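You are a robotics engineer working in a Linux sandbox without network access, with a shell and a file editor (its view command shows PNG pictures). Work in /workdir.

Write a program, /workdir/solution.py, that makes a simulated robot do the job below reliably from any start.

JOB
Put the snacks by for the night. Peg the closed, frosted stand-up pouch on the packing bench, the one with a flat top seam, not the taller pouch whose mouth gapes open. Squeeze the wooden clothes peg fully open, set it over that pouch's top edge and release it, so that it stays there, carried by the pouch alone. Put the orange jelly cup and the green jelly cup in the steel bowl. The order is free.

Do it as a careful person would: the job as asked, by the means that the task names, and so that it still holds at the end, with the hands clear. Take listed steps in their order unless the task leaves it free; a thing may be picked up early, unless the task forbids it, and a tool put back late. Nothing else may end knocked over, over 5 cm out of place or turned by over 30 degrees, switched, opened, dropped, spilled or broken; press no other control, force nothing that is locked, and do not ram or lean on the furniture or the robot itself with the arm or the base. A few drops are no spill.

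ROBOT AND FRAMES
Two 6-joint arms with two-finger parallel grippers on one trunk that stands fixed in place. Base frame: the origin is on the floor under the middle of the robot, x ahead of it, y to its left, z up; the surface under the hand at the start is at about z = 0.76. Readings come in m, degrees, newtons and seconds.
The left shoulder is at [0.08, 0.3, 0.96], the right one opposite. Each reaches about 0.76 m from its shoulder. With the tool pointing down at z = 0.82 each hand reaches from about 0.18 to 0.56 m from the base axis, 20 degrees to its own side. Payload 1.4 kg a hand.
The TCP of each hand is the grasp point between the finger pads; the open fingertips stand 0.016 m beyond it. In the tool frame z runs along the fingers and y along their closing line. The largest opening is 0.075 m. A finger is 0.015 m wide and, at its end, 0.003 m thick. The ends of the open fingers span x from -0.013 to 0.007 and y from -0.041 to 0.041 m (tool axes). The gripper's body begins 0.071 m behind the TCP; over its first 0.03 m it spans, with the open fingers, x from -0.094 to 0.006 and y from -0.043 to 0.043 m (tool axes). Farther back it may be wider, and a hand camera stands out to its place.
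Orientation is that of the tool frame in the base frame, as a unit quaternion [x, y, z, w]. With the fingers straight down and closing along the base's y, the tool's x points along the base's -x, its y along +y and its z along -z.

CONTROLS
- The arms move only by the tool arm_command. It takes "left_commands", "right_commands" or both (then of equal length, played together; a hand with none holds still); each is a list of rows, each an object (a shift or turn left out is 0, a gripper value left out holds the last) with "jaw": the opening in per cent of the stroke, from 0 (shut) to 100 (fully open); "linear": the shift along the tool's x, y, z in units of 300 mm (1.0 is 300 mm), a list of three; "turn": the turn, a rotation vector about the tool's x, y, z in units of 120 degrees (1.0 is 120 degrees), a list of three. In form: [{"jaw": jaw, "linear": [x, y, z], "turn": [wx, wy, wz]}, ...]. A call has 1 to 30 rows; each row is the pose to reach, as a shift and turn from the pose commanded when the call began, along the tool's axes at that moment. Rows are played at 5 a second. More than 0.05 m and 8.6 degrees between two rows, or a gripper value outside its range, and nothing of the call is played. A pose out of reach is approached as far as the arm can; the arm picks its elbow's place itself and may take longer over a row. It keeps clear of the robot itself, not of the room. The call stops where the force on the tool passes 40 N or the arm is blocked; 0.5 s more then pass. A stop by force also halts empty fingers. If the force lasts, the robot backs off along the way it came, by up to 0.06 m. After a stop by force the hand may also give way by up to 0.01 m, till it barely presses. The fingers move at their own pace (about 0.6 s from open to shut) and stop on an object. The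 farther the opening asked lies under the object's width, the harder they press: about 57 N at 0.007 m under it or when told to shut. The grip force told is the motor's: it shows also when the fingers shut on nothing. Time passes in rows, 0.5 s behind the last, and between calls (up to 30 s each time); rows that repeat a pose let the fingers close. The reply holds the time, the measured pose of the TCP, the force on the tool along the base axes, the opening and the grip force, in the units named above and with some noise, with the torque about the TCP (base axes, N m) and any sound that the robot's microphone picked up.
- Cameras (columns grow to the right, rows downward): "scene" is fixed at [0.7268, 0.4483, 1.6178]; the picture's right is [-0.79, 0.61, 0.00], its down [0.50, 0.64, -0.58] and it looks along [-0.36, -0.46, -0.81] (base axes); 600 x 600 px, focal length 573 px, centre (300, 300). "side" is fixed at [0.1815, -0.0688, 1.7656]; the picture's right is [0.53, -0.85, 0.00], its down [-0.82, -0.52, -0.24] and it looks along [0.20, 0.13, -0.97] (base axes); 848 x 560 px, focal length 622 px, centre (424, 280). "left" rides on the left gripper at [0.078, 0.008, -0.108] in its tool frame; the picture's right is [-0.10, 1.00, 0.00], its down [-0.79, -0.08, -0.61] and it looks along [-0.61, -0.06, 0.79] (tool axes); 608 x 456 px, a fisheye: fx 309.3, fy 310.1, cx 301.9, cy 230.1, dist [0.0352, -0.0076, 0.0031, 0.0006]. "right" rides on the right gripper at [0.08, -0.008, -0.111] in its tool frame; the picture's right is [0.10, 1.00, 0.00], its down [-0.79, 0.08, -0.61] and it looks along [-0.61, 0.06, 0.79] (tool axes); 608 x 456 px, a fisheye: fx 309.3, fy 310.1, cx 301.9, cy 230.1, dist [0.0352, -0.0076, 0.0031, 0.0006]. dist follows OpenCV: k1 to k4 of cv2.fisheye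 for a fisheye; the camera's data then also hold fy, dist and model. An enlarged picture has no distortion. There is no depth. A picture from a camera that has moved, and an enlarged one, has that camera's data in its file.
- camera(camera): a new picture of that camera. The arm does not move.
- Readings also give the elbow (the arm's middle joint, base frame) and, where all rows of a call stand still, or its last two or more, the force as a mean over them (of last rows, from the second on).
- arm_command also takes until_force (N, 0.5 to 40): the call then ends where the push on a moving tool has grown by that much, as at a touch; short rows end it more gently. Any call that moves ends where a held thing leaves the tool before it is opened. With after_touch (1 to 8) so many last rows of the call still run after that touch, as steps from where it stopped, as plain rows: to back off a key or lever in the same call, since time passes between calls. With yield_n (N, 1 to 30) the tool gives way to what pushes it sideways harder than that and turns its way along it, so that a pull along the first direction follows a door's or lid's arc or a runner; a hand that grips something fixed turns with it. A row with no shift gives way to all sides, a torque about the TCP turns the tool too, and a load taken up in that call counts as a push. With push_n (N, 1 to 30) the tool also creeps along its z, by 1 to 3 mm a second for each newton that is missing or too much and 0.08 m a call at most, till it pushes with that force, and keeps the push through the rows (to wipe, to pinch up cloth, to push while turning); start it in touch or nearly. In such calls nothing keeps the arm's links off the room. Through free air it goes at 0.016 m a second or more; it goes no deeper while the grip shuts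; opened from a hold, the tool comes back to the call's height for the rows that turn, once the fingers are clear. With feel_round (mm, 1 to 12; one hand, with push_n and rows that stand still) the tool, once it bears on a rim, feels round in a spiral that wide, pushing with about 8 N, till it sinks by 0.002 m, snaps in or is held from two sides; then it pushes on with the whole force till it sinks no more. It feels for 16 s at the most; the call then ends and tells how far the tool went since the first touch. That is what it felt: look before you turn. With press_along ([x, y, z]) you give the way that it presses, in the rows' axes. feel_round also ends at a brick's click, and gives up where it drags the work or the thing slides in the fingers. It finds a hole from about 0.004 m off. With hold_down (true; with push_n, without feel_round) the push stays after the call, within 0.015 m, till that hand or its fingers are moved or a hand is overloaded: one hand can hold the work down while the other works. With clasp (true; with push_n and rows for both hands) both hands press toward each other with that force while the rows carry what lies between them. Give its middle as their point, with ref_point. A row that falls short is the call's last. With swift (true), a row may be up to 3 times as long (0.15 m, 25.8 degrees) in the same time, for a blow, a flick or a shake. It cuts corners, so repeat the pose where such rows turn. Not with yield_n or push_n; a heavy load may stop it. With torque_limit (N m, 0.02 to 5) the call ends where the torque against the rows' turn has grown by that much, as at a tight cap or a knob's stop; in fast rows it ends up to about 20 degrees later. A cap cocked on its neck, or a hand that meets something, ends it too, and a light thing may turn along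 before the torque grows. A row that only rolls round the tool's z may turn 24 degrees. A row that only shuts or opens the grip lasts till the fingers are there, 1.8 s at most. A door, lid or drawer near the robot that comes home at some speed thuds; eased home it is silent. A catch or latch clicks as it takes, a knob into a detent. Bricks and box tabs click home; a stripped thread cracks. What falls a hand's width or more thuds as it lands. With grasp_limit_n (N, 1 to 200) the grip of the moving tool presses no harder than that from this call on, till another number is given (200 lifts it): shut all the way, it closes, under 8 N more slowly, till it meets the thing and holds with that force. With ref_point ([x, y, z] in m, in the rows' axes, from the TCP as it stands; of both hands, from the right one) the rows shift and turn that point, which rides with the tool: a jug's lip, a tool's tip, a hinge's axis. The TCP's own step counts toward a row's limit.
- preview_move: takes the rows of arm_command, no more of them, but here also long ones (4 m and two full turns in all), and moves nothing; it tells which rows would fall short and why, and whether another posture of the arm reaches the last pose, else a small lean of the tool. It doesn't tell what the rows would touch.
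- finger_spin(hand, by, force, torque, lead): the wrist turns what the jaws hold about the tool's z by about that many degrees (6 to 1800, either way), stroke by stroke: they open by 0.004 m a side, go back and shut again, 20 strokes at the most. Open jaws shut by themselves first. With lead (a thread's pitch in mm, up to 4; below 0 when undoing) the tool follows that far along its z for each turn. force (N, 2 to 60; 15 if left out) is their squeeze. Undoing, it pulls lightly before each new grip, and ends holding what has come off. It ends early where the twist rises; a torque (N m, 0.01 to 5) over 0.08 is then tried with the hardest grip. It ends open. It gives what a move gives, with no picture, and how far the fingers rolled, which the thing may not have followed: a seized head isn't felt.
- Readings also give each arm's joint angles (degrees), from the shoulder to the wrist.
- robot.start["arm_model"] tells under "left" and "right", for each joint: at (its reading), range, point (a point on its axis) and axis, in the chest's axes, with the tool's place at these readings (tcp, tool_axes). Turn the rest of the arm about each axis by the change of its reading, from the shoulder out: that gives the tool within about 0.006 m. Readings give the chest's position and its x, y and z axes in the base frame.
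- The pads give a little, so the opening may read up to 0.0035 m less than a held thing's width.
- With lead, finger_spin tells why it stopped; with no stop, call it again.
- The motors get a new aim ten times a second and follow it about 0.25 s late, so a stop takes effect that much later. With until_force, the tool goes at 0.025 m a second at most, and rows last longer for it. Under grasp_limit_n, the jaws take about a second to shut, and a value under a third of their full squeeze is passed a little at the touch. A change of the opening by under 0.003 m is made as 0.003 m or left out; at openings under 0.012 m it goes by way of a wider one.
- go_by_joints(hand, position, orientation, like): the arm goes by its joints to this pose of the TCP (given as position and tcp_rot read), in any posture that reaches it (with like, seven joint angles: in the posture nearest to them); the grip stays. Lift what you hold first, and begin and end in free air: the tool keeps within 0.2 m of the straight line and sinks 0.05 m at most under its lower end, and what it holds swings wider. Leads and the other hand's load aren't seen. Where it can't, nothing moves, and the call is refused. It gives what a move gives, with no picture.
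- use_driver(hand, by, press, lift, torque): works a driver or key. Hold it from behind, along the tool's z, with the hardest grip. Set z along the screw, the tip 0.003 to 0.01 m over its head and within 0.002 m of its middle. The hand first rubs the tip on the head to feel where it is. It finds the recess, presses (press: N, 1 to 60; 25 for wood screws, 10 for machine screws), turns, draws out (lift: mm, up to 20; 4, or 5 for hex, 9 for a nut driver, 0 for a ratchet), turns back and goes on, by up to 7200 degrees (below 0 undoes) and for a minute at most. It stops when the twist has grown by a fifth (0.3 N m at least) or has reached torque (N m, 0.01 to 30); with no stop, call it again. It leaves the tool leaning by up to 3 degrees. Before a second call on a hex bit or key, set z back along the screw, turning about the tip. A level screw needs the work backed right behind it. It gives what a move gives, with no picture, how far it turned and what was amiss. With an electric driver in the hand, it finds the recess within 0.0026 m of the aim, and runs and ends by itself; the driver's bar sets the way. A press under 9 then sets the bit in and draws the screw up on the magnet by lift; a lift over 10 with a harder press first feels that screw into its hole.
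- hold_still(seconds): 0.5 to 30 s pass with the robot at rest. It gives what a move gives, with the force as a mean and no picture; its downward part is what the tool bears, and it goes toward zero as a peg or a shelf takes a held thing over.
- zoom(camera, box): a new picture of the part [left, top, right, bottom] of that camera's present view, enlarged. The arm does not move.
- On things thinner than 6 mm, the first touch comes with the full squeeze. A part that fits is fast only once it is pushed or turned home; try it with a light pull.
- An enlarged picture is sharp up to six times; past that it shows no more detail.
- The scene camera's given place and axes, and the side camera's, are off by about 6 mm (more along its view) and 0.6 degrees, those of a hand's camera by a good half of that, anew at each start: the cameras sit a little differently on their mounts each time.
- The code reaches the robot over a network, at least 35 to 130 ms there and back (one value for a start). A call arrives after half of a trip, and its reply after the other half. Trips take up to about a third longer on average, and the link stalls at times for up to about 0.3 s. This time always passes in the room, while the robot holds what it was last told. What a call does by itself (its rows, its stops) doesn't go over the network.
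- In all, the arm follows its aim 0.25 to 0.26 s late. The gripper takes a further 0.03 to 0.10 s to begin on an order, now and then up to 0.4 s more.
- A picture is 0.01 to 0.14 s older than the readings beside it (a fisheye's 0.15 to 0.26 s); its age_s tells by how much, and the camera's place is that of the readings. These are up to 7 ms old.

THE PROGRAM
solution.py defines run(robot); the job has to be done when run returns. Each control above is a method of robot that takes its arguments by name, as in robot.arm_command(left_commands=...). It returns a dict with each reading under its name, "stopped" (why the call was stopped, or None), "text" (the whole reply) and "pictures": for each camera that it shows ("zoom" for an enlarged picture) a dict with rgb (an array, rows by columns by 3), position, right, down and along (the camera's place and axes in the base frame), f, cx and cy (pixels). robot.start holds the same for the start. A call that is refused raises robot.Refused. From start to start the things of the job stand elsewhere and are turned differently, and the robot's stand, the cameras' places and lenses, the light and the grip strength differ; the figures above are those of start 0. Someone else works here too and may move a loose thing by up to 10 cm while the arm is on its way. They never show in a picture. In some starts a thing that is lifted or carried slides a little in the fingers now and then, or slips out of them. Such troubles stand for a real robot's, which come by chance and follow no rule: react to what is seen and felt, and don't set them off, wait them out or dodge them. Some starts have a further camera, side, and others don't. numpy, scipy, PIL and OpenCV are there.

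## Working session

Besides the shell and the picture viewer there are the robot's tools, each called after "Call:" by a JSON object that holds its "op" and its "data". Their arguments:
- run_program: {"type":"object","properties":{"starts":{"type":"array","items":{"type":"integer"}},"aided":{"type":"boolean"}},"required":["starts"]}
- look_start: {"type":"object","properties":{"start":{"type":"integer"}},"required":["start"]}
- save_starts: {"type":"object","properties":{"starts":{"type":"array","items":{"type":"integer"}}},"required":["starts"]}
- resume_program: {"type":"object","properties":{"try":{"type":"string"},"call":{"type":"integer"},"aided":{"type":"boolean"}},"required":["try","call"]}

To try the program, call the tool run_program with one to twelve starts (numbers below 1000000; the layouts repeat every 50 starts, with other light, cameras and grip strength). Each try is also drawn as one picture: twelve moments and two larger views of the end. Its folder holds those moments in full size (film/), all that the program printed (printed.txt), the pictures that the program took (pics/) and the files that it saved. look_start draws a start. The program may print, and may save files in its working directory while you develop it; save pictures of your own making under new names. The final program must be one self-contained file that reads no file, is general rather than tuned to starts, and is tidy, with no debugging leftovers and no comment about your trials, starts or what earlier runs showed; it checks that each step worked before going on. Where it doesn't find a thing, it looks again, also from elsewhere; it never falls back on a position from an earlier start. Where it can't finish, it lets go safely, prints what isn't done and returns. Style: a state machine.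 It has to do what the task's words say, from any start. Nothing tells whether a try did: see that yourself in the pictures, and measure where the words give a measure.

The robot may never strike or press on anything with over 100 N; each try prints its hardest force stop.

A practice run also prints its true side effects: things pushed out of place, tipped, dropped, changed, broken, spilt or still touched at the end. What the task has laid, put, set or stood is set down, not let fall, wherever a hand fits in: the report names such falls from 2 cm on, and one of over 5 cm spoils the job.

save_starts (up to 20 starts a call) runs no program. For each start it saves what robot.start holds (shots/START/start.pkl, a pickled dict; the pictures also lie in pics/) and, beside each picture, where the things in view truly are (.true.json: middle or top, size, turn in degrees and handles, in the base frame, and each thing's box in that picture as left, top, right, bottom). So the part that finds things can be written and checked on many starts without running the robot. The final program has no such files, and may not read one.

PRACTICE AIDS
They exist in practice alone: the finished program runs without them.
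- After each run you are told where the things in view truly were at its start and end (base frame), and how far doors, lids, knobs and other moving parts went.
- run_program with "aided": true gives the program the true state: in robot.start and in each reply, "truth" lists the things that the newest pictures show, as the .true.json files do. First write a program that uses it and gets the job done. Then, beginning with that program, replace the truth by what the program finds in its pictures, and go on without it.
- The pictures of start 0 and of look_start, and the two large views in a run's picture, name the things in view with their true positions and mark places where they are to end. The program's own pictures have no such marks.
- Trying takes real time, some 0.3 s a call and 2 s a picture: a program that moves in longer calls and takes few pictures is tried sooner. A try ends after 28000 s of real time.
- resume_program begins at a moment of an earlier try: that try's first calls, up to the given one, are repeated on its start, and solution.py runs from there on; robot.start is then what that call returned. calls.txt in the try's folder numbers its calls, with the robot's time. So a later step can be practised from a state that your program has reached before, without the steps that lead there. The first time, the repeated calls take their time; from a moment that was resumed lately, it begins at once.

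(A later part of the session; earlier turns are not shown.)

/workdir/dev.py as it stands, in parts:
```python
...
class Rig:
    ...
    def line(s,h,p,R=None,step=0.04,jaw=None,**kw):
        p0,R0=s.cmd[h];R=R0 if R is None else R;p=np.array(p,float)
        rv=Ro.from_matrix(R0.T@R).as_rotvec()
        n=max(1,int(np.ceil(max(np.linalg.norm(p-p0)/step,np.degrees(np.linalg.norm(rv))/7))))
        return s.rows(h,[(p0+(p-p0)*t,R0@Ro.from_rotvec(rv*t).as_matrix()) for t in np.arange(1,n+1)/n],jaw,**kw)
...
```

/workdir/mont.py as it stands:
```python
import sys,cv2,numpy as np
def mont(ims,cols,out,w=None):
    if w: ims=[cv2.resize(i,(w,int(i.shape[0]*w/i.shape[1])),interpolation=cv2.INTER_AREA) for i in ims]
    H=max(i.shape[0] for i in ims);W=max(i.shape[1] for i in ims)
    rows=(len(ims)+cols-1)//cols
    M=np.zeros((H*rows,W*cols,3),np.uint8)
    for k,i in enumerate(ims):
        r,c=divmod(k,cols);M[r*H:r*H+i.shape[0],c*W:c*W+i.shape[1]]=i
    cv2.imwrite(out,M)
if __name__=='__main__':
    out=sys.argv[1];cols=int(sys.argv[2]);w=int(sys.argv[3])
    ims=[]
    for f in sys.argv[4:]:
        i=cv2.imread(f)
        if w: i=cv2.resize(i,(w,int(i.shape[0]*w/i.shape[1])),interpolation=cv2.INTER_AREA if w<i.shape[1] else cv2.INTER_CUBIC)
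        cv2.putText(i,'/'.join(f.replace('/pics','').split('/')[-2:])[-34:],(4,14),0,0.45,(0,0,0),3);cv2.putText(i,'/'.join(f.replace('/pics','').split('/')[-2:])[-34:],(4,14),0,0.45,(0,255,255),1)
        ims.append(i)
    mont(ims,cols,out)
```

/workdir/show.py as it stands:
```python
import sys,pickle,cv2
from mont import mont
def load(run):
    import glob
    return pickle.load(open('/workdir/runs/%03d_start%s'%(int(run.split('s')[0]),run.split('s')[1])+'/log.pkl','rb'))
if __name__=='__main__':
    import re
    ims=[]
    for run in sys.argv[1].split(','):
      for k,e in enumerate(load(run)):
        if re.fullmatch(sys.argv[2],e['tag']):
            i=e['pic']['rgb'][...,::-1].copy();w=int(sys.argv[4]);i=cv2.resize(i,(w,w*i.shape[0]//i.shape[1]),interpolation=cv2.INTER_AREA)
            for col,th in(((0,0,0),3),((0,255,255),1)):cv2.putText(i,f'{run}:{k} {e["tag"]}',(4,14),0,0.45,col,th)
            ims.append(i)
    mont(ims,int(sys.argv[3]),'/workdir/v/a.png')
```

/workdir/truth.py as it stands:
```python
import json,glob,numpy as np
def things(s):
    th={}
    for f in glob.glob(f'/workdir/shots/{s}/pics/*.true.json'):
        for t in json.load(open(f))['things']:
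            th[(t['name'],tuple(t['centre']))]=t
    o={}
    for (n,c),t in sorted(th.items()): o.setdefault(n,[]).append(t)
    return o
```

Call:
{"op": "run_program", "data": {"starts": [0,1], "aided": true}}

```text
start 0: the program ran to its end; ended at 119 s after 123 calls; force stops 0; side effects: none; picture: runs/008_start0/film.png
truly, at the start (base frame, m): clothes peg jaw middle [0.34, 0.041, 0.769], turned to -0.0 degrees (shut 0.0, open 12.0); clothes peg middle [0.34, 0.036, 0.763], turned 86.0 degrees; green wafer roll pouch middle [0.479, 0.111, 0.84], turned -2.0 degrees; jelly cup middle [0.464, 0.33, 0.771], turned -63.0 degrees; steel mixing bowl middle [0.628, -0.046, 0.805], turned 6.0 degrees; jelly cup middle [0.389, -0.115, 0.771], turned -42.0 degrees; sealer timer dial middle [0.561, -0.365, 0.791], turned to 0.0 degrees (shut 0.0, open 240.0); memo pad middle [0.579, 0.33, 0.764], turned -110.0 degrees; clear wrapper middle [0.621, 0.361, 0.76], its own corners [[0.588, 0.399, 0.76], [0.58, 0.33, 0.76], [0.655, 0.322, 0.76], [0.662, 0.391, 0.76]], 100% lying open; sealer arm middle [0.713, -0.37, 0.902], turned to -0.0 degrees (shut 0.0, open 20.0); heat sealer middle [0.73, -0.37, 0.809], turned -90.0 degrees; tea carton flap middle [0.727, 0.212, 0.768], turned to 52.0 degrees (shut 0.0, open 88.0); foil tea packet middle [0.795, 0.217, 0.77], turned 94.0 degrees; tea carton middle [0.793, 0.217, 0.772], turned 94.0 degrees
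truly, at the end (base frame, m): clothes peg jaw middle [0.34, 0.041, 0.769], turned to -0.0 degrees (shut 0.0, open 12.0); clothes peg middle [0.34, 0.036, 0.763], turned 86.0 degrees; green wafer roll pouch middle [0.479, 0.111, 0.84], turned -2.0 degrees; jelly cup middle [0.464, 0.33, 0.771], turned -63.0 degrees; steel mixing bowl middle [0.628, -0.046, 0.805], turned 6.0 degrees; jelly cup middle [0.389, -0.115, 0.771], turned -42.0 degrees; sealer timer dial middle [0.561, -0.365, 0.791], turned to 0.0 degrees (shut 0.0, open 240.0); memo pad middle [0.579, 0.33, 0.764], turned -110.0 degrees; tea carton flap middle [0.727, 0.212, 0.768], turned to 52.0 degrees (shut 0.0, open 88.0); clear wrapper middle [0.621, 0.361, 0.76], its own corners [[0.588, 0.399, 0.76], [0.58, 0.33, 0.76], [0.655, 0.322, 0.76], [0.662, 0.391, 0.76]], 100% lying open; tea carton middle [0.793, 0.217, 0.772], turned 94.0 degrees; foil tea packet middle [0.795, 0.217, 0.77], turned 94.0 degrees; sealer arm middle [0.713, -0.37, 0.902], turned to -0.0 degrees (shut 0.0, open 20.0); heat sealer middle [0.73, -0.37, 0.809], turned -90.0 degrees
truly, parts that move: clothes peg jaw turns from 0 (shut) to 12 (open) degrees: -0 at the start, -0 to -0 on the way, -0 at the end; sealer timer dial turns from 0 (shut) to 240 (open) degrees: 0 at the start, 0 to 0 on the way, 0 at the end; sealer arm turns from 0 (shut) to 20 (open) degrees: -0 at the start, -0 to -0 on the way, -0 at the end; tea carton flap turns from 0 (shut) to 88 (open) degrees: 52 at the start, 52 to 52 on the way, 52 at the end
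{'stopped': None, 'text': "time: 119.3\nleft_position: [0.5602, 0.1648, 1.058]\nleft_tcp_rot: [0.162, 0.85, -0.077, 0.496]\nleft_contact_force: [1.0, 0.1, -1.7]\nleft_mean force: [1.81, -0.44, -1.55]\nleft_torque: [0.04, 0.07, 0.02]\nleft_width: 0.075\nleft_grasp_force: 0.0\nleft_joint angles: [13.9, 13.0, 0.0, 91.1, 15.8, 85.0, -4.8]\nleft_elbow: [0.1369, 0.2809, 1.2169]\nright_position: [0.4047, -0.1309, 0.9042]\nright_tcp_rot: [0.212, 0.977, 0.02, 0.021]\nright_contact_force: [0.8, 0.3, -0.2]\nright_mean force: [1.36, 0.85, -0.12]\nright_torque: [0.04, 0.07, 0.01]\nright_width: 0.075\nright_grasp_force: 0.0\nright_joint angles: [21.1, 29.7, 0.0, 84.0, 62.9, 89.4, 45.6]\nright_elbow: [0.2011, -0.2459, 1.1889]\nleft joints allow a turn about the tool's z of: [110.0, -120.0]\nchest position: [-0.0, -0.0002, 0.96]\nchest axes: [[1.0, 0.0, 0.0], [0.0, 1.0, 0.0], [0.0, 0.0, 1.0]]", 'time': 119.3, 'left_position': [0.5602, 0.1648, 1.058], 'left_tcp_rot': [0.162, 0.85, -0.077, 0.496], 'left_contact_force': [1.0, 0.1, -1.7], 'left_mean force': [1.81, -0.44, -1.55], 'left_torque': [0.04, 0.07, 0.02], 'left_width': 0.075, 'left_grasp_force': 0.0, 'left_joint angles': [13.9, 13.0, 0.0, 91.1, 15.8, 85.0, -4.8], 'left_elbow': [0.1369, 0.2809, 1.2169], 'right_position': [0.4047, -0.1309, 0.9042], 'right_tcp_rot': [0.212, 0.977, 0.02, 0.021], 'right_contact_force': [0.8, 0.3, -0.2], 'right_mean force': [1.36, 0.85, -0.12], 'right_torque': [0.04, 0.07, 0.01], 'right_width': 0.075, 'right_grasp_force': 0.0, 'right_joint angles': [21.1, 29.7, 0.0, 84.0, 62.9, 89.4, 45.6], 'right_elbow': [0.2011, -0.2459, 1.1889], "left joints allow a turn about the tool's z of": [110.0, -120.0], 'chest position': [-0.0, -0.0002, 0.96], 'chest axes': [[1.0, 0.0, 0.0], [0.0, 1.0, 0.0], [0.0, 0.0, 1.0]]}

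start 1: the program ran to its end; ended at 117 s after 123 calls; force stops 0; side effects: none; picture: runs/008_start1/film.png
truly, at the start (base frame, m): clothes peg jaw middle [0.332, 0.095, 0.769], turned to -0.0 degrees (shut 0.0, open 12.0); clothes peg middle [0.331, 0.1, 0.763], turned -82.0 degrees; green wafer roll pouch middle [0.551, 0.14, 0.84], turned -61.0 degrees; jelly cup middle [0.439, 0.164, 0.771], turned -100.0 degrees; steel mixing bowl middle [0.634, -0.133, 0.805], turned 24.0 degrees; jelly cup middle [0.386, -0.029, 0.771], turned 100.0 degrees; sealer timer dial middle [0.611, -0.415, 0.791], turned to 0.0 degrees (shut 0.0, open 240.0); memo pad middle [0.629, 0.28, 0.764], turned -110.0 degrees; clear wrapper middle [0.671, 0.311, 0.76], its own corners [[0.638, 0.349, 0.76], [0.63, 0.28, 0.76], [0.705, 0.272, 0.76], [0.712, 0.341, 0.76]], 100% lying open; sealer arm middle [0.763, -0.42, 0.902], turned to -0.0 degrees (shut 0.0, open 20.0); heat sealer middle [0.78, -0.42, 0.809], turned -90.0 degrees; tea carton flap middle [0.777, 0.162, 0.768], turned to 52.0 degrees (shut 0.0, open 88.0)
truly, at the end (base frame, m): clothes peg jaw middle [0.332, 0.095, 0.769], turned to -0.0 degrees (shut 0.0, open 12.0); clothes peg middle [0.331, 0.1, 0.763], turned -82.0 degrees; green wafer roll pouch middle [0.551, 0.14, 0.84], turned -61.0 degrees; jelly cup middle [0.439, 0.164, 0.771], turned -100.0 degrees; steel mixing bowl middle [0.634, -0.133, 0.805], turned 24.0 degrees; jelly cup middle [0.386, -0.029, 0.771], turned 100.0 degrees; memo pad middle [0.629, 0.28, 0.764], turned -110.0 degrees; clear wrapper middle [0.671, 0.311, 0.76], its own corners [[0.638, 0.349, 0.76], [0.63, 0.28, 0.76], [0.705, 0.272, 0.76],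 [0.712, 0.341, 0.76]], 100% lying open; tea carton flap middle [0.777, 0.162, 0.768], turned to 52.0 degrees (shut 0.0, open 88.0); sealer timer dial middle [0.611, -0.415, 0.791], turned to 0.0 degrees (shut 0.0, open 240.0); tea carton middle [0.843, 0.167, 0.772], turned 94.0 degrees; foil tea packet middle [0.845, 0.167, 0.77], turned 94.0 degrees
truly, parts that move: clothes peg jaw turns from 0 (shut) to 12 (open) degrees: -0 at the start, -0 to -0 on the way, -0 at the end; sealer timer dial turns from 0 (shut) to 240 (open) degrees: 0 at the start, 0 to 0 on the way, 0 at the end; sealer arm turns from 0 (shut) to 20 (open) degrees: -0 at the start, -0 to -0 on the way, -0 at the end; tea carton flap turns from 0 (shut) to 88 (open) degrees: 52 at the start, 52 to 52 on the way, 52 at the end
{'stopped': None, 'text': "time: 116.9\nleft_position: [0.5599, 0.1662, 1.0598]\nleft_tcp_rot: [0.164, 0.848, -0.078, 0.497]\nleft_contact_force: [-0.6, 0.8, -2.2]\nleft_mean force: [-0.97, 0.37, -2.83]\nleft_torque: [-0.02, 0.02, 0.03]\nleft_width: 0.0749\nleft_grasp_force: 0.1\nleft_joint angles: [13.7, 12.8, 0.0, 91.1, 15.8, 84.7, -5.0]\nleft_elbow: [0.1361, 0.281, 1.2169]\nright_position: [0.4052, -0.1305, 0.9036]\nright_tcp_rot: [0.214, 0.976, 0.02, 0.02]\nright_contact_force: [2.0, 0.4, 0.6]\nright_mean force: [1.77, 1.01, 0.24]\nright_torque: [0.01, 0.01, -0.05]\nright_width: 0.0749\nright_grasp_force: 0.0\nright_joint angles: [21.1, 29.9, 0.0, 83.8, 63.0, 89.4, 46.0]\nright_elbow: [0.202, -0.2449, 1.1889]\nleft joints allow a turn about the tool's z of: [110.0, -120.0]\nchest position: [0.0001, 0.0001, 0.9601]\nchest axes: [[1.0, 0.0, 0.0], [0.0, 1.0, 0.0], [0.0, 0.0, 1.0]]", 'time': 116.9, 'left_position': [0.5599, 0.1662, 1.0598], 'left_tcp_rot': [0.164, 0.848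, -0.078, 0.497], 'left_contact_force': [-0.6, 0.8, -2.2], 'left_mean force': [-0.97, 0.37, -2.83], 'left_torque': [-0.02, 0.02, 0.03], 'left_width': 0.0749, 'left_grasp_force': 0.1, 'left_joint angles': [13.7, 12.8, 0.0, 91.1, 15.8, 84.7, -5.0], 'left_elbow': [0.1361, 0.281, 1.2169], 'right_position': [0.4052, -0.1305, 0.9036], 'right_tcp_rot': [0.214, 0.976, 0.02, 0.02], 'right_contact_force': [2.0, 0.4, 0.6], 'right_mean force': [1.77, 1.01, 0.24], 'right_torque': [0.01, 0.01, -0.05], 'right_width': 0.0749, 'right_grasp_force': 0.0, 'right_joint angles': [21.1, 29.9, 0.0, 83.8, 63.0, 89.4, 46.0], 'right_elbow': [0.202, -0.2449, 1.1889], "left joints allow a turn about the tool's z of": [110.0, -120.0], 'chest position': [0.0001, 0.0001, 0.9601], 'chest axes': [[1.0, 0.0, 0.0], [0.0, 1.0, 0.0], [0.0, 0.0, 1.0]]}
```

```bash
cd /workdir; python3 -c "import matplotlib; print(matplotlib.__version__)"; cat > t5.py <<'E'
import pickle,numpy as np,cv2
np.set_printoptions(precision=2,suppress=True,linewidth=200)
im=np.full((6*170,6*260,3),255,np.uint8)
for si,s in enumerate((0,1)):
    D=pickle.load(open(f'runs/008_start{s}/fr.pkl','rb'))
    for b in range(3):
        d=D[40*b:40*b+40];c=np.array([x[1] for x in d]);q=np.array([x[2] for x in d]);ja=np.array([np.delete(x[3],2) for x in d])
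        print(s,b,'ik-read',(q-ja).mean(0),(q-ja).std(0))
        dq=np.diff(q,axis=0);e=(c-q)[1:];pre=c[1:]-q[:-1]
        up=[e[dq[:,j]>0.15,j] for j in range(6)];dn=[e[dq[:,j]<-0.15,j] for j in range(6)]
        print('   up',np.array([u.mean() for u in up]),np.array([u.std() for u in up]));print('   dn',np.array([u.mean() for u in dn]),np.array([u.std() for u in dn]))
        for j in range(6):
            ox,oy=j*260+130,(si*3+b)*170+85
            cv2.line(im,(ox-125,oy),(ox+125,oy),(200,200,200));cv2.line(im,(ox,oy-80),(ox,oy+80),(200,200,200))
            for k in(-1,1): cv2.line(im,(ox+60*k,oy-5),(ox+60*k,oy+5),(0,0,0))
            for i in range(39): cv2.circle(im,(int(ox+60*np.clip(pre[i,j],-2.1,2.1)),int(oy-60*np.clip(dq[i,j],-1.35,1.35))),2,(255,0,0) if i<24 else (0,0,255),-1)
cv2.imwrite('v/a.png',im)
E
python3 t5.py
```

```text
0 0 ik-read [-0.    0.01 -0.01 -0.01  0.02 -0.  ] [0.04 0.05 0.09 0.08 0.07 0.06]
   up [0.2  0.22 0.3  0.   0.12 0.31] [0.18 0.29 0.22 0.32 0.13 0.13]
   dn [-0.16 -0.37 -0.18 -0.4  -0.11 -0.24] [0.13 0.28 0.21 0.24 0.14 0.14]
0 1 ik-read [ 0.    0.01 -0.    0.   -0.01 -0.01] [0.04 0.05 0.09 0.08 0.06 0.05]
   up [0.24 0.54 0.2  0.21 0.23 0.38] [0.1  0.21 0.11 0.18 0.14 0.22]
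   dn [-0.05 -0.47 -0.26 -0.17 -0.09 -0.07] [0.12 0.32 0.05 0.09 0.19 0.14]
0 2 ik-read [ 0.01 -0.01  0.   -0.02  0.01 -0.01] [0.04 0.04 0.08 0.09 0.07 0.05]
   up [0.2  0.53 0.09 0.21 0.09 0.29] [0.12 0.13 0.23 0.23 0.17 0.09]
   dn [-0.13 -0.7  -0.48 -0.23 -0.   -0.34] [0.19 0.3  0.28 0.23 0.2  0.18]
1 0 ik-read [ 0.01  0.01 -0.01 -0.    0.02  0.  ] [0.04 0.06 0.07 0.09 0.08 0.05]
   up [ 0.09  0.46  0.34  0.07  0.05 -0.01] [0.09 0.11 0.14 0.17 0.13 0.34]
   dn [-0.15 -0.5   0.02 -0.17 -0.1  -0.3 ] [0.12 0.16 0.43 0.23 0.2  0.21]
1 1 ik-read [-0.   -0.    0.   -0.    0.01 -0.01] [0.04 0.06 0.08 0.08 0.05 0.06]
   up [0.18 0.35 0.05 0.14 0.03 0.17] [0.11 0.37 0.15 0.34 0.06 0.13]
   dn [-0.21 -0.49  0.02 -0.15 -0.37 -0.22] [0.12 0.37 0.2  0.16 0.16 0.16]
1 2 ik-read [-0.    0.   -0.01  0.02 -0.   -0.  ] [0.04 0.04 0.09 0.09 0.07 0.04]
   up [0.22 0.43 0.23 0.23 0.15 0.2 ] [0.11 0.18 0.36 0.42 0.21 0.13]
   dn [-0.11 -0.76 -0.35 -0.27 -0.05 -0.25] [0.15 0.1  0.26 0.4  0.16 0.12]Traceback (most recent call last):
  File "<string>", line 1, in <module>
    import matplotlib; print(matplotlib.__version__)
    ^^^^^^^^^^^^^^^^^
ModuleNotFoundError: No module named 'matplotlib'
```

View /workdir/v/a.png

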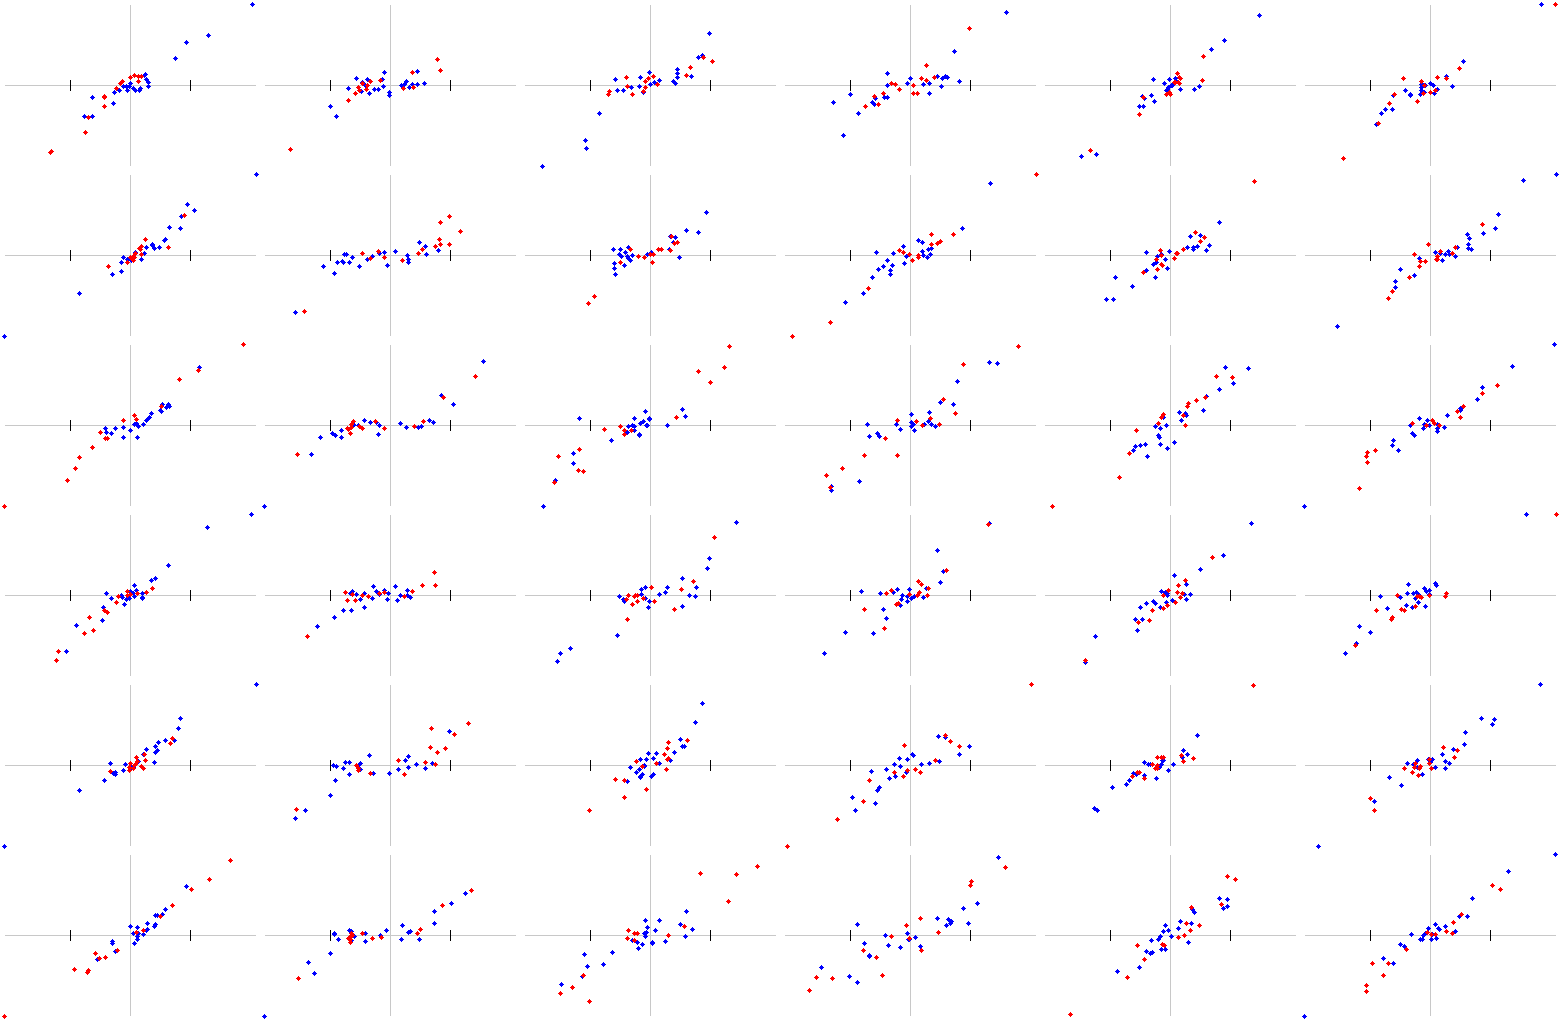

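```bash
cd /workdir; python3 - <<'E'
from show import load
from mont import mont
import cv2,numpy as np
ims=[]
L=load('5s0');ims.append(L[7]['pic']['rgb'][...,::-1].copy())
L4=load('4s0');ims.append(L4[0]['pic']['rgb'][...,::-1].copy());ims.append(L4[1]['pic']['rgb'][...,::-1].copy())
print({k:v for k,v in L[7]['pic'].items() if k!='rgb'})
print({k:v for k,v in L[6]['pic'].items() if k!='rgb'})
cs=[]
for s in(0,2,4,7,13,15):
    for e in load(f'7s{s}'):
        if e['tag']=='cup': cs.append(cv2.resize(e['pic']['rgb'][150:450,150:450,::-1],(304,304)))
for k in range(3): ims.append(np.vstack([np.hstack(cs[4*k:4*k+2]),np.hstack(cs[4*k+2:4*k+4])]))
mont(ims,3,'v/a.png')
E
```

```text
{'position': array([0.2823, 0.1058, 1.0984]), 'right': array([ 0.1066,  0.697 , -0.7091]), 'down': array([0.7785, 0.3852, 0.4956]), 'along': array([ 0.6186, -0.6048, -0.5016]), 'f': 751.9, 'cx': 288.0, 'cy': 525.0, 'age_s': 0.247}
{'position': array([0.2823, 0.1058, 1.0983]), 'right': array([ 0.1065,  0.6971, -0.7091]), 'down': array([0.7785, 0.3853, 0.4956]), 'along': array([ 0.6187, -0.6047, -0.5016]), 'f': 309.3, 'cx': 301.9, 'cy': 230.1, 'fy': 310.1, 'dist': array([ 0.0352, -0.0076,  0.0031,  0.0006]), 'model': 'fisheye', 'age_s': 0.247}
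```

View /workdir/v/a.png

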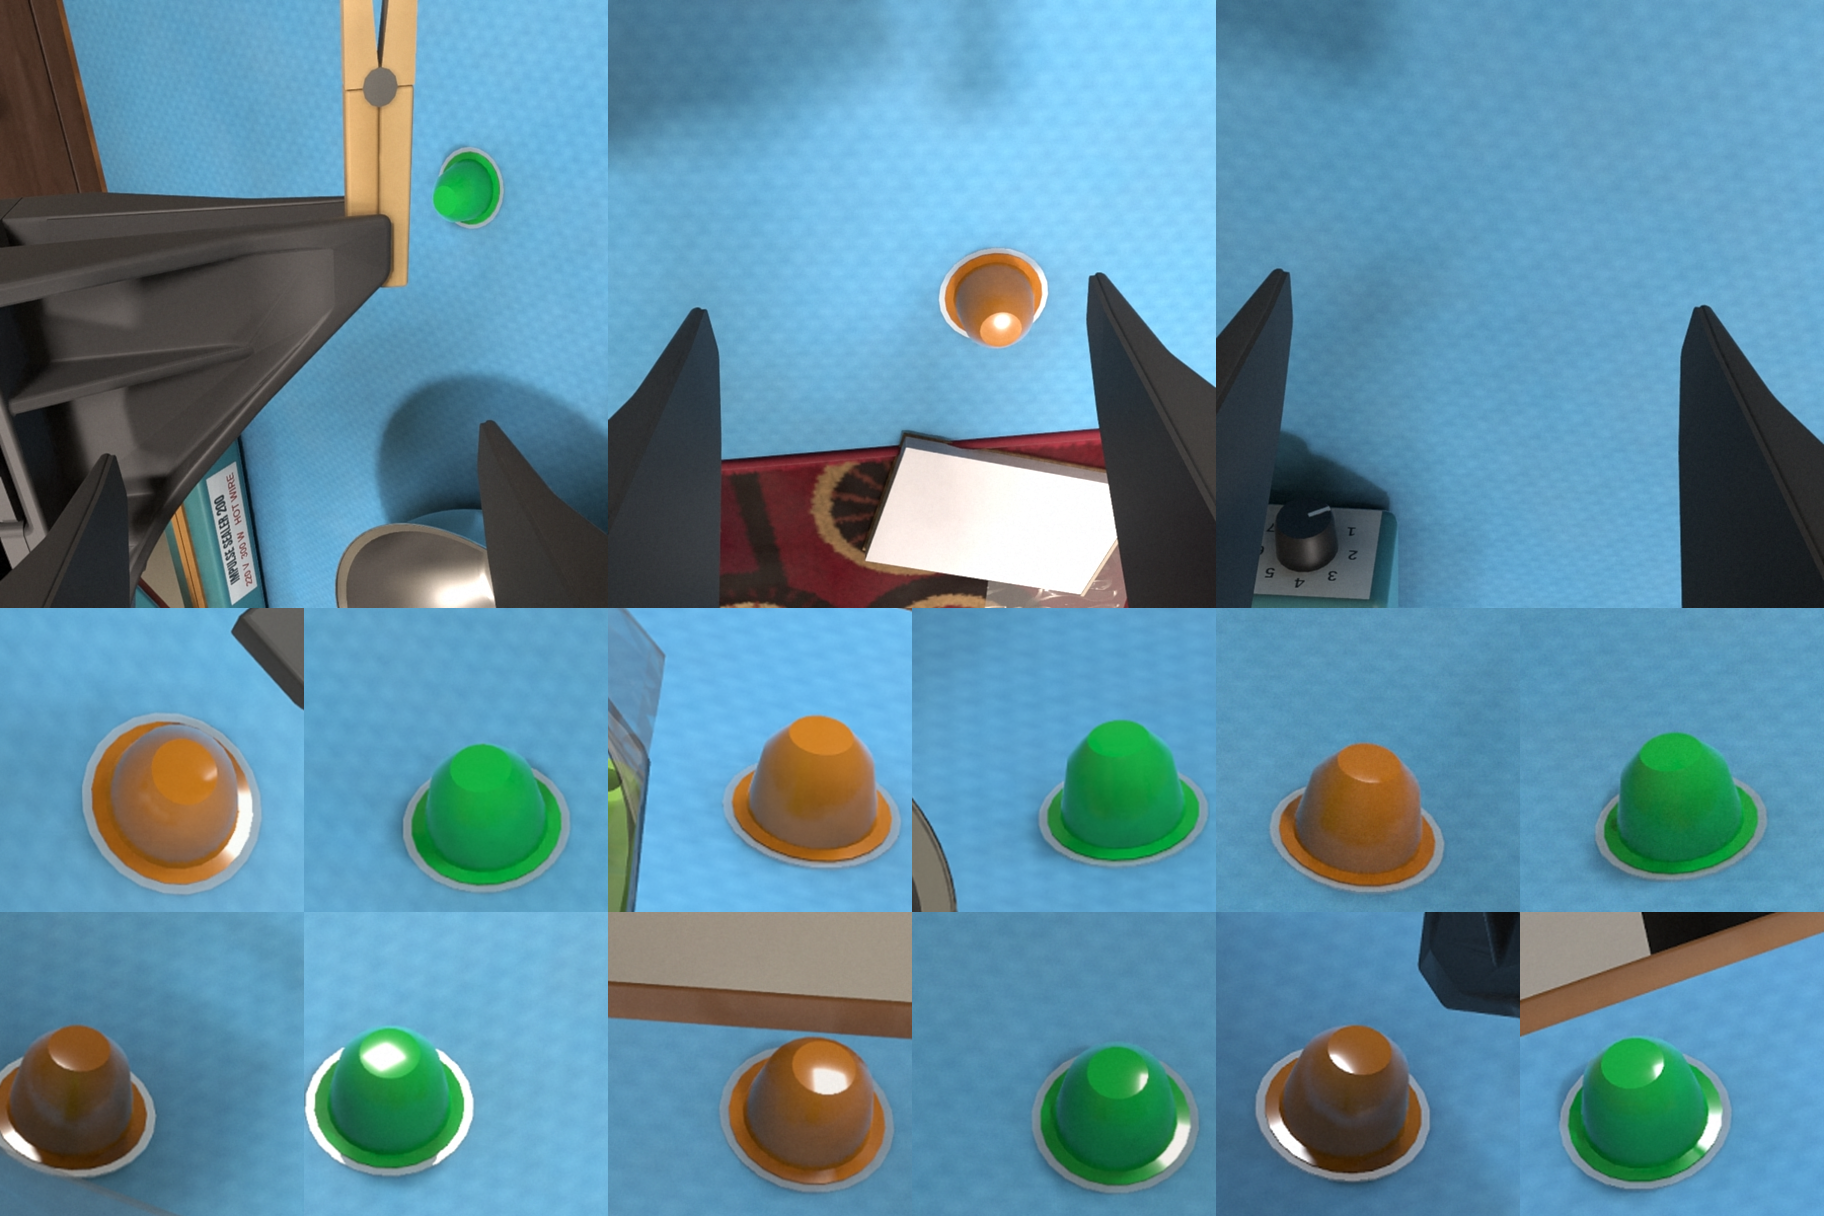

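```bash
mkdir -p /workdir/src; cd /workdir; cat > src/a_geometry.py <<'E'
"""Puts both jelly cups in the steel bowl and pegs the closed wafer-roll pouch.

Poses are 4 x 4 matrices in the base frame. Lengths are in metres, angles in degrees.
"""
import itertools

import cv2
import numpy as np
from scipy.ndimage import binary_fill_holes, map_coordinates
from scipy.optimize import least_squares
from scipy.spatial.transform import Rotation

# ------------------------------------------------------------------ geometry

X, Y, Z = 0, 1, 2
UP = np.array([0.0, 0.0, 1.0])
norm, inverse = np.linalg.norm, np.linalg.inv


def pose(position, rotation=np.eye(3)):
    position = np.asarray(position, float)
    result = np.zeros(np.broadcast_shapes(position.shape[:-1], rotation.shape[:-2]) + (4, 4))
    result[..., :3, :3], result[..., :3, 3], result[..., 3, 3] = rotation, position, 1
    return result


def shift(x=0.0, y=0.0, z=0.0):
    return pose(np.stack(np.broadcast_arrays(x, y, z), -1))


def turn(axis, degrees):
    angle = np.radians(degrees)
    result = pose(np.zeros(np.shape(angle) + (3,)))
    i, j = (axis + 1) % 3, (axis + 2) % 3
    result[..., i, i] = result[..., j, j] = np.cos(angle)
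    result[..., j, i], result[..., i, j] = np.sin(angle), -np.sin(angle)
    return result


def twist(step):
    """The pose for a shift (first three numbers) and a rotation vector (last three)."""
    return pose(step[:3], Rotation.from_rotvec(step[3:], degrees=True).as_matrix())


def untwist(frame):
    return np.r_[frame[:3, 3], Rotation.from_matrix(frame[:3, :3]).as_rotvec(degrees=True)]


def at(frame):
    return frame[..., :3, 3]


def carry(frame, points):
    """Points given in a frame, expressed in that frame's parent."""
    return np.asarray(points) @ np.swapaxes(frame[..., :3, :3], -1, -2) + at(frame)[..., None, :]


def heading(frame):
    return np.degrees(np.arctan2(frame[1, X], frame[0, X]))


def grid(*values):
    """All combinations of the values, one array for each argument."""
    return np.array(list(itertools.product(*values)), float).T


def circle(radius, height=0.0, count=36):
    return carry(turn(Z, np.arange(count) * 360 / count), [[radius, 0, height]])[:, 0]


# ------------------------------------------------------------------ the things of the job

BENCH = 0.76

# Jelly cup: stands on its flange. Origin in the middle of the flange.
CUP = [circle(0.0175, 0.0005),
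       np.r_[circle(0.0125, 0.001), circle(0.0105, 0.016), circle(0.006, 0.023)]]

# Bowl: part of a sphere with a flat bottom. Origin in the middle of the rim.
BOWL_RIM, BOWL_SPHERE, BOWL_HEIGHT, BOWL_DEPTH = 0.1, 0.094, 0.09, 0.087

# Peg: origin at the hinge, x toward the mouth, y along the hinge.
PEG_HALF, PEG_OPEN = np.array([0.036, 0.005, 0.006]), 12.0

# Closed pouch: origin amid the upper ends of its wafer rolls, x along the seam.
ROLLS_HEIGHT, SEAM_TOP, POUCH_HALF = 0.1045, 0.0555, np.array([0.065, 0.024, 0.08])
ROLL_ENDS = 0.001 * np.array([
    [-29.7, -12.5, -1.3], [-14.0, -11.7, -0.8], [0.3, -11.7, 0.0], [13.5, -10.7, -1.3],
    [32.0, -11.0, 1.3], [-38.0, 0.7, 0.1], [-21.2, -0.3, -0.3], [-8.6, 1.3, 0.7],
    [7.2, 0.4, 1.0], [23.2, -0.8, -1.3], [36.8, -1.2, -0.2], [-31.1, 11.5, -0.8],
    [-14.5, 11.3, 1.1], [0.1, 11.8, 0.2], [14.5, 10.5, 0.8], [29.4, 12.3, 0.7]])

# Heat sealer, only an obstacle: half size of its base.
SEALER_HALF = np.array([0.16, 0.04, 0.04])


def peg_slats(opening=0.0):
    """The peg's two slats as convex pieces."""
    profile = [(0.036, 0), (0.036, 0.006), (-0.036, 0.006), (-0.036, 0.004), (0, 0)]
    slat = np.array([(x, y, z) for x, z in profile for y in (-0.005, 0.005)])
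    slat = carry(turn(Y, -opening / 2), slat)
    return [slat, slat * [1, 1, -1]]


E
cat > src/b_vision.py <<'E'
# ------------------------------------------------------------------ seeing

COLOURS = {  # ranges of hue, saturation and value
    'green': ((118, 170), (0.42, 1), (0.12, 1)),
    'orange': ((12, 36), (0.42, 1), (0.12, 1)),
    'wood': ((27, 55), (0.17, 0.72), (0.14, 1)),
    'rolls': ((62, 116), (0.25, 1), (0.15, 1)),
    'teal': ((165, 195), (0.25, 0.7), (0.2, 1)),
    'bench': ((196, 216), (0.33, 1), (0.2, 1)),
    'grey': ((0, 360), (0, 0.3), (0, 1)),
}


class View:
    """A picture with its camera."""

    def __init__(self, picture, offset=0.0):
        self.data = picture
        self.frame = pose(np.array(picture['position']) + offset,
                          np.stack([picture[k] for k in ('right', 'down', 'along')], 1))
        self.rgb = cv2.GaussianBlur(picture['rgb'].astype(np.float32) / 255, (0, 0), 0.7)
        self.hsv = cv2.cvtColor(self.rgb, cv2.COLOR_RGB2HSV)
        self.size = np.array(self.rgb.shape[1::-1])

    def project(self, points):
        local = (np.asarray(points) - at(self.frame)) @ self.frame[:3, :3]
        radius = norm(local[..., :2], axis=-1, keepdims=True) + 1e-12
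        angle = np.minimum(np.arctan2(radius, local[..., 2:]), 1.5)
        if self.data.get('model') == 'fisheye':
            spread = angle * np.polyval([*self.data['dist'][::-1], 1], angle ** 2)
        else:
            spread = np.tan(angle)
        focal = [self.data['f'], self.data.get('fy', self.data['f'])]
        centre = [self.data['cx'] - 0.5, self.data['cy'] - 0.5]
        return local[..., :2] / radius * spread * focal + centre

    def scale(self, point):
        """Pixels per metre at a point."""
        return self.data['f'] / norm(point - at(self.frame))

    def shows(self, points):
        pixels = self.project(points)
        return ((pixels > 1) & (pixels < self.size - 2)).all(-1)

    def read(self, image, points):
        """The image's values where the points appear, zero outside the picture."""
        pixels = np.moveaxis(self.project(points), -1, 0)[::-1]
        return map_coordinates(image, pixels, np.float32, order=1)

    def flatten(self, image, frame, half, step):
        """The image laid onto a square in the frame's xy plane."""
        ticks = np.arange(-round(half / step), round(half / step) + 1) * step
        x, y = np.meshgrid(ticks, ticks)
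        return self.read(image, carry(frame, np.stack([x, y, 0 * x], -1)))

    def colour(self, name):
        low, high = np.array(COLOURS[name], float).T
        return cv2.inRange(self.hsv, low, high) // 255


def grow(mask, pixels):
    size = 2 * int(round(pixels)) + 1
    return cv2.dilate(mask.astype(np.uint8), cv2.getStructuringElement(cv2.MORPH_ELLIPSE, (size, size)))


def blobs(view, colour, height, around, half, step=0.001):
    """Patches of a colour on a level plane, as (pose, length, width, area)."""
    plane = shift(around[0], around[1], height)
    flat = (view.flatten(view.colour(colour), plane, half, step) > 0.5).astype(np.uint8)
    flat = cv2.morphologyEx(flat, cv2.MORPH_CLOSE, np.ones((3, 3)))
    for contour in cv2.findContours(flat, cv2.RETR_EXTERNAL, cv2.CHAIN_APPROX_SIMPLE)[0]:
        (column, row), sides, angle = cv2.minAreaRect(contour)
        place = plane @ shift(column * step - half, row * step - half)
        yield (place @ turn(Z, angle + 90 * (sides[1] > sides[0])), max(sides) * step,
               min(sides) * step, cv2.contourArea(contour) * step ** 2)


def outline(view, pieces, frame, spacing):
    """Points, in the body's frame, on the outline of a body made of convex pieces."""
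    flats = [view.project(carry(frame, piece)).astype(np.float32) for piece in pieces]
    hulls = [cv2.convexHull(flat, returnPoints=False)[:, 0] for flat in flats]
    result = []
    for k, (piece, hull) in enumerate(zip(pieces, hulls)):
        points = np.concatenate([np.linspace(a, b, int(norm(b - a) / spacing) + 1, endpoint=False)
                                 for a, b in zip(piece[hull], piece[np.roll(hull, 1)])])
        others = [flats[j][hulls[j]] for j in range(len(pieces)) if j != k]
        result += [point for point, pixel in zip(points, view.project(carry(frame, points)))
                   if all(cv2.pointPolygonTest(other, tuple(pixel), True) < -1 for other in others)]
    return np.array(result)


def soften(errors):
    """Residuals whose squares grow only slowly for outliers."""
    return np.sign(errors) * np.sqrt(np.log1p(errors ** 2))


def fit_outline(view, mask, hidden, pieces, guess, doubt, grain=0.0004):
    """Moves a body until its outline lies on the mask's edge.

    doubt: how far the guess may be off, as a twist in the body's frame.
    Returns the pose and the share of the outline that agrees with the picture.
    """
    mask = mask.astype(np.uint8)
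    edge = (cv2.distanceTransform(1 - mask, cv2.DIST_L2, 0) - cv2.distanceTransform(mask, cv2.DIST_L2, 0)
            + mask - 0.5) / view.scale(at(guess))
    grain = max(grain, 0.8 / view.scale(at(guess)))
    step, doubt = np.zeros(6), np.array(doubt, float)
    for tolerance in (8 * grain, 3 * grain, grain, grain):
        frame = guess @ twist(step * doubt)
        every = outline(view, pieces, frame, 3 * grain)
        placed = carry(frame, every)
        points = every[view.shows(placed) & (view.read(hidden, placed) < 0.5)]
        if len(points) < 12:
            return guess, 0.0

        def errors(step):
            return view.read(edge, carry(guess @ twist(step * doubt), points))

        weight = 12 / np.sqrt(len(points))
        step = least_squares(lambda s: np.r_[weight * soften(errors(s) / tolerance), s - 1e-9],
                             step, jac=lambda s, t=tolerance: slope(
                                 lambda v: np.r_[weight * soften(errors(v) / t), v], s),
                             max_nfev=20).x
    agreeing = np.sum(abs(errors(step)) < 2 * grain)
    return guess @ twist(step * doubt), agreeing / max(len(points), 0.5 * len(every))


def slope(function, x, delta=0.01):
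    return np.stack([(function(x + d) - function(x - d)) / (2 * delta) for d in delta * np.eye(len(x))], 1)


def rough_cups(view, colour, around, half):
    return [pose([*at(place)[:2], BENCH]) for place, length, width, area
            in blobs(view, colour, BENCH + 0.008, around, half)
            if 0.02 < length < 0.06 and width > 0.014 and area > 0.0002]


def rough_pegs(view, around, half):
    return [place for place, length, width, area in blobs(view, 'wood', BENCH + 0.006, around, half)
            if 0.048 < length < 0.095 and 0.006 < width < 0.028 and area > 0.55 * length * width]


def rough_pouches(view, around, half):
    return [pose([*at(place)[:2], BENCH + ROLLS_HEIGHT]) for place, length, width, area
            in blobs(view, 'rolls', BENCH + 0.065, around, half, 0.002) if area > 0.0012 and length < 0.25]


def rough_bowls(view, around, half, step=0.004):
    """The circle on the rim's level that is grey inside and coloured outside."""
    plane = shift(around[0], around[1], BENCH + BOWL_HEIGHT)
    grey, wide = view.colour('grey'), half + 0.12
    inside, outside = (view.flatten(image, plane, wide, step) for image in (grey, 1 - grey))
    count, middle = round(half / step), len(inside) // 2

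    def window(image, point):
        column, row = middle + np.round(point[:2] / step).astype(int)
        return image[row - count:row + count + 1, column - count:column + count + 1]

    votes = np.mean([window(inside, 0.92 * point) * window(outside, 1.08 * point)
                     for point in circle(BOWL_RIM)], 0)
    row, column = np.unravel_index(votes.argmax(), votes.shape)
    return [plane @ shift((column - count) * step, (row - count) * step)] if votes.max() > 0.35 else []


def find_sealer(views):
    """The place of the sealer's teal base, or None."""
    x, y = grid(np.arange(0.5, 1.0, 0.01), np.arange(-0.7, 0.0, 0.01))
    places = shift(x, y, BENCH + SEALER_HALF[Z])
    points = carry(places, SEALER_HALF * grid(np.linspace(-1, 1, 12), (-1, 0, 1), (-1, 0, 1)).T)
    votes = sum(view.read(view.colour('teal') - view.colour('bench').astype(np.float32), points).mean(1)
                for view in views)
    return places[votes.argmax()] if votes.max() > 0.1 else None


E
cat > t6.py <<'E'
import pickle,time,sys
for f in('a_geometry','b_vision'): exec(open(f'src/{f}.py').read())
from truth import things
np.set_printoptions(precision=3,suppress=True,linewidth=200)
for s in range(20):
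    st=pickle.load(open(f'shots/{s}/start.pkl','rb'));T=things(s);cups=sorted(T['jelly cup'],key=lambda t:t['centre'][1])
    V={k:View(p) for k,p in st['pictures'].items()}
    t0=time.time()
    for cam in('scene','side'):
        v=V[cam];o=f'{s} {cam[:2]} '
        for n,c,t in(('g',rough_cups(v,'green',(0.5,0),0.45),cups[0]),('o',rough_cups(v,'orange',(0.5,0),0.45),cups[1]),('peg',rough_pegs(v,(0.5,0),0.45),T['clothes peg'][0]),('pou',rough_pouches(v,(0.5,0),0.45),T['green wafer roll pouch'][0]),('bowl',rough_bowls(v,(0.6,-0.1),0.3),T['steel mixing bowl'][0])):
            d=[norm(at(p)[:2]-t['centre'][:2])*1000 for p in c];o+=f'| {n} {len(c)}:{min(d,default=-1):3.0f} '
        print(o,end='   ')
    se=find_sealer(V.values());se2=find_sealer([V[k] for k in('scene','right')]);print('seal',at(se)[:2]-T['heat sealer'][0]['centre'][:2],at(se2)[:2]-T['heat sealer'][0]['centre'][:2],round(time.time()-t0,1))
E
python3 t6.py
```

```text
0 sc | g 1: 15 | o 3:  8 | peg 1:  8 | pou 2:  2 | bowl 1: 10    0 si | g 1:  3 | o 4:  8 | peg 1:  4 | pou 2:  7 | bowl 1:  6    seal [ 0.01 -0.02] [ 0.01 -0.03] 1.8
1 sc | g 1:  5 | o 2:  5 | peg 0: -1 | pou 2: 12 | bowl 1:  2    1 si | g 1:  2 | o 3:  1 | peg 2:219 | pou 2:  7 | bowl 1:  4    Traceback (most recent call last):
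  File "/workdir/t6.py", line 14, in <module>
    se=find_sealer(V.values());se2=find_sealer([V[k] for k in('scene','right')]);print('seal',at(se)[:2]-T['heat sealer'][0]['centre'][:2],at(se2)[:2]-T['heat sealer'][0]['centre'][:2],round(time.time()-t0,1))
                                                                                                                                           ~~^^^^^
  File "<string>", line 50, in at
TypeError: 'NoneType' object is not subscriptable
```

```bash
cd /workdir; sed -i "s/at(se)\[:2\]-T\['heat sealer'\]\[0\]\['centre'\]\[:2\],at(se2)\[:2\]-T\['heat sealer'\]\[0\]\['centre'\]\[:2\]/[None if a is None else (at(a)[:2]-T['heat sealer'][0]['centre'][:2]).round(2).tolist() for a in(se,se2)]/" t6.py; python3 t6.py; python3 - <<'E'
import pickle,cv2
for f in('a_geometry','b_vision'): exec(open(f'/workdir/src/{f}.py').read())
from mont import mont
ims=[]
for s in(1,7,8,16):
  st=pickle.load(open(f'/workdir/shots/{s}/start.pkl','rb'))
  for cam in('scene',):
    v=View(st['pictures'][cam]);o=np.zeros_like(v.rgb)
    for n,c in(('bench',(255,160,0)),('teal',(160,160,0)),('grey',(90,90,90)),('wood',(150,220,255)),('orange',(0,120,255)),('green',(0,255,0)),('rolls',(0,160,130))): o[v.colour(n)>0]=c
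    ims+=[(v.rgb[...,::-1]*255).astype(np.uint8),o.astype(np.uint8)]
mont(ims,4,'/workdir/v/a.png',500)
E
```

```text
0 sc | g 1: 15 | o 3:  8 | peg 1:  8 | pou 2:  2 | bowl 1: 10    0 si | g 1:  3 | o 4:  8 | peg 1:  4 | pou 2:  7 | bowl 1:  6    seal [[0.01, -0.02], [0.01, -0.03]] 1.7
1 sc | g 1:  5 | o 2:  5 | peg 0: -1 | pou 2: 12 | bowl 1:  2    1 si | g 1:  2 | o 3:  1 | peg 2:219 | pou 2:  7 | bowl 1:  4    seal [[0.01, -0.01], None] 1.6
2 sc | g 1: 17 | o 3: 18 | peg 1: 18 | pou 2:  4 | bowl 1: 15    2 si | g 1:  5 | o 5:  8 | peg 1:  5 | pou 1:  2 | bowl 1:  6    seal [[0.02, -0.03], [0.02, -0.03]] 1.5
3 sc | g 1:  2 | o 2:  6 | peg 1:  6 | pou 2: 23 | bowl 1:  8    3 si | g 1:  2 | o 3:  2 | peg 1:  4 | pou 2: 20 | bowl 1:  6    seal [[0.02, -0.01], [0.0, -0.04]] 1.3
4 sc | g 1: 18 | o 3: 13 | peg 1: 10 | pou 2: 13 | bowl 1: 14    4 si | g 1: 12 | o 2: 15 | peg 1: 10 | pou 2: 14 | bowl 1: 10    seal [[0.02, -0.02], [-0.01, -0.02]] 1.2
5 sc | g 1:  7 | o 7:  6 | peg 1:  8 | pou 2: 25 | bowl 1: 12    5 si | g 1: 10 | o 5:  9 | peg 1:  7 | pou 2:  7 | bowl 1:  4    seal [[0.01, -0.01], [0.02, -0.05]] 1.1
6 sc | g 1: 37 | o 3: 45 | peg 1: 40 | pou 2: 29 | bowl 1: 28    6 si | g 1:  3 | o 3:  2 | peg 1:  4 | pou 2: 10 | bowl 1:  3    seal [[0.0, -0.01], [-0.01, 0.01]] 1.2
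7 sc | g 1: 14 | o 3: 14 | peg 1: 12 | pou 1: 10 | bowl 1: 10    7 si | g 1: 11 | o 3: 10 | peg 1: 10 | pou 2: 13 | bowl 1: 13    seal [[0.03, 0.0], [0.02, 0.01]] 1.2
8 sc | g 1:  4 | o 2:  7 | peg 0: -1 | pou 2:  8 | bowl 1:  4    8 si | g 0: -1 | o 6:  5 | peg 1:  8 | pou 2:  7 | bowl 1:  9    seal [[0.01, -0.02], [0.26, -0.12]] 1.3
9 sc | g 1: 23 | o 5: 25 | peg 2: 20 | pou 2: 19 | bowl 1: 16    9 si | g 1:  3 | o 4:  5 | peg 1:  4 | pou 1:  6 | bowl 1:  4    seal [[0.05, -0.02], [0.03, -0.01]] 1.2
10 sc | g 1:  8 | o 2:  6 | peg 1: 10 | pou 1: 19 | bowl 1: 10    10 si | g 1: 11 | o 4:  7 | peg 1:  6 | pou 2:  8 | bowl 1:  5    seal [[0.03, -0.04], [0.0, -0.04]] 1.1
11 sc | g 1:  4 | o 6:  6 | peg 1:  7 | pou 2: 28 | bowl 1:  3    11 si | g 1:  5 | o 4:  4 | peg 1:  2 | pou 2:  9 | bowl 1:  1    seal [[-0.01, -0.01], [-0.01, -0.01]] 1.1
12 sc | g 1: 20 | o 1: 19 | peg 1: 16 | pou 1: 10 | bowl 1: 13    12 si | g 1:  3 | o 6:  3 | peg 2:  1 | pou 2:  5 | bowl 1:  3    seal [[0.02, -0.03], [0.01, -0.03]] 1.1
13 sc | g 1: 10 | o 3: 15 | peg 1: 11 | pou 2: 17 | bowl 1:  8    13 si | g 1:  4 | o 3:  6 | peg 1:  5 | pou 1:  7 | bowl 1:  8    seal [[0.01, -0.01], [0.01, -0.01]] 1.2
14 sc | g 1:  2 | o 3:  3 | peg 1: 12 | pou 2:  3 | bowl 1:  3    14 si | g 1: 12 | o 4: 14 | peg 1:  9 | pou 2:  2 | bowl 1: 15    seal [[0.01, -0.02], [0.01, 0.01]] 1.3
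15 sc | g 1: 13 | o 6: 10 | peg 2:  8 | pou 2: 11 | bowl 1: 13    15 si | g 1:  7 | o 5: 11 | peg 1:  8 | pou 2:  6 | bowl 1: 13    seal [[0.02, -0.02], [0.03, -0.02]] 2.0
16 sc | g 1: 16 | o 3: 24 | peg 1: 22 | pou 2: 19 | bowl 1: 18    16 si | g 1:  2 | o 5:  5 | peg 1:  4 | pou 1:  4 | bowl 1:  5    seal [[-0.02, -0.01], [-0.02, -0.01]] 2.0
17 sc | g 1:  6 | o 6:  9 | peg 1: 12 | pou 2: 13 | bowl 1:  7    17 si | g 1:  7 | o 5:  7 | peg 1:  7 | pou 1:  4 | bowl 1: 10    seal [[0.01, -0.01], [0.01, -0.01]] 1.8
18 sc | g 1:  4 | o 3:  5 | peg 1:  7 | pou 2:  2 | bowl 1:  4    18 si | g 1:  8 | o 2: 10 | peg 1:  5 | pou 2:  4 | bowl 1:  2    seal [[0.0, -0.01], [0.0, 0.0]] 1.6
19 sc | g 1:  8 | o 4:  9 | peg 2:  4 | pou 2:  4 | bowl 1:  4    19 si | g 1: 10 | o 4: 11 | peg 1:  9 | pou 1: 12 | bowl 1:  6    seal [[0.02, -0.01], [0.04, -0.01]] 1.4
```

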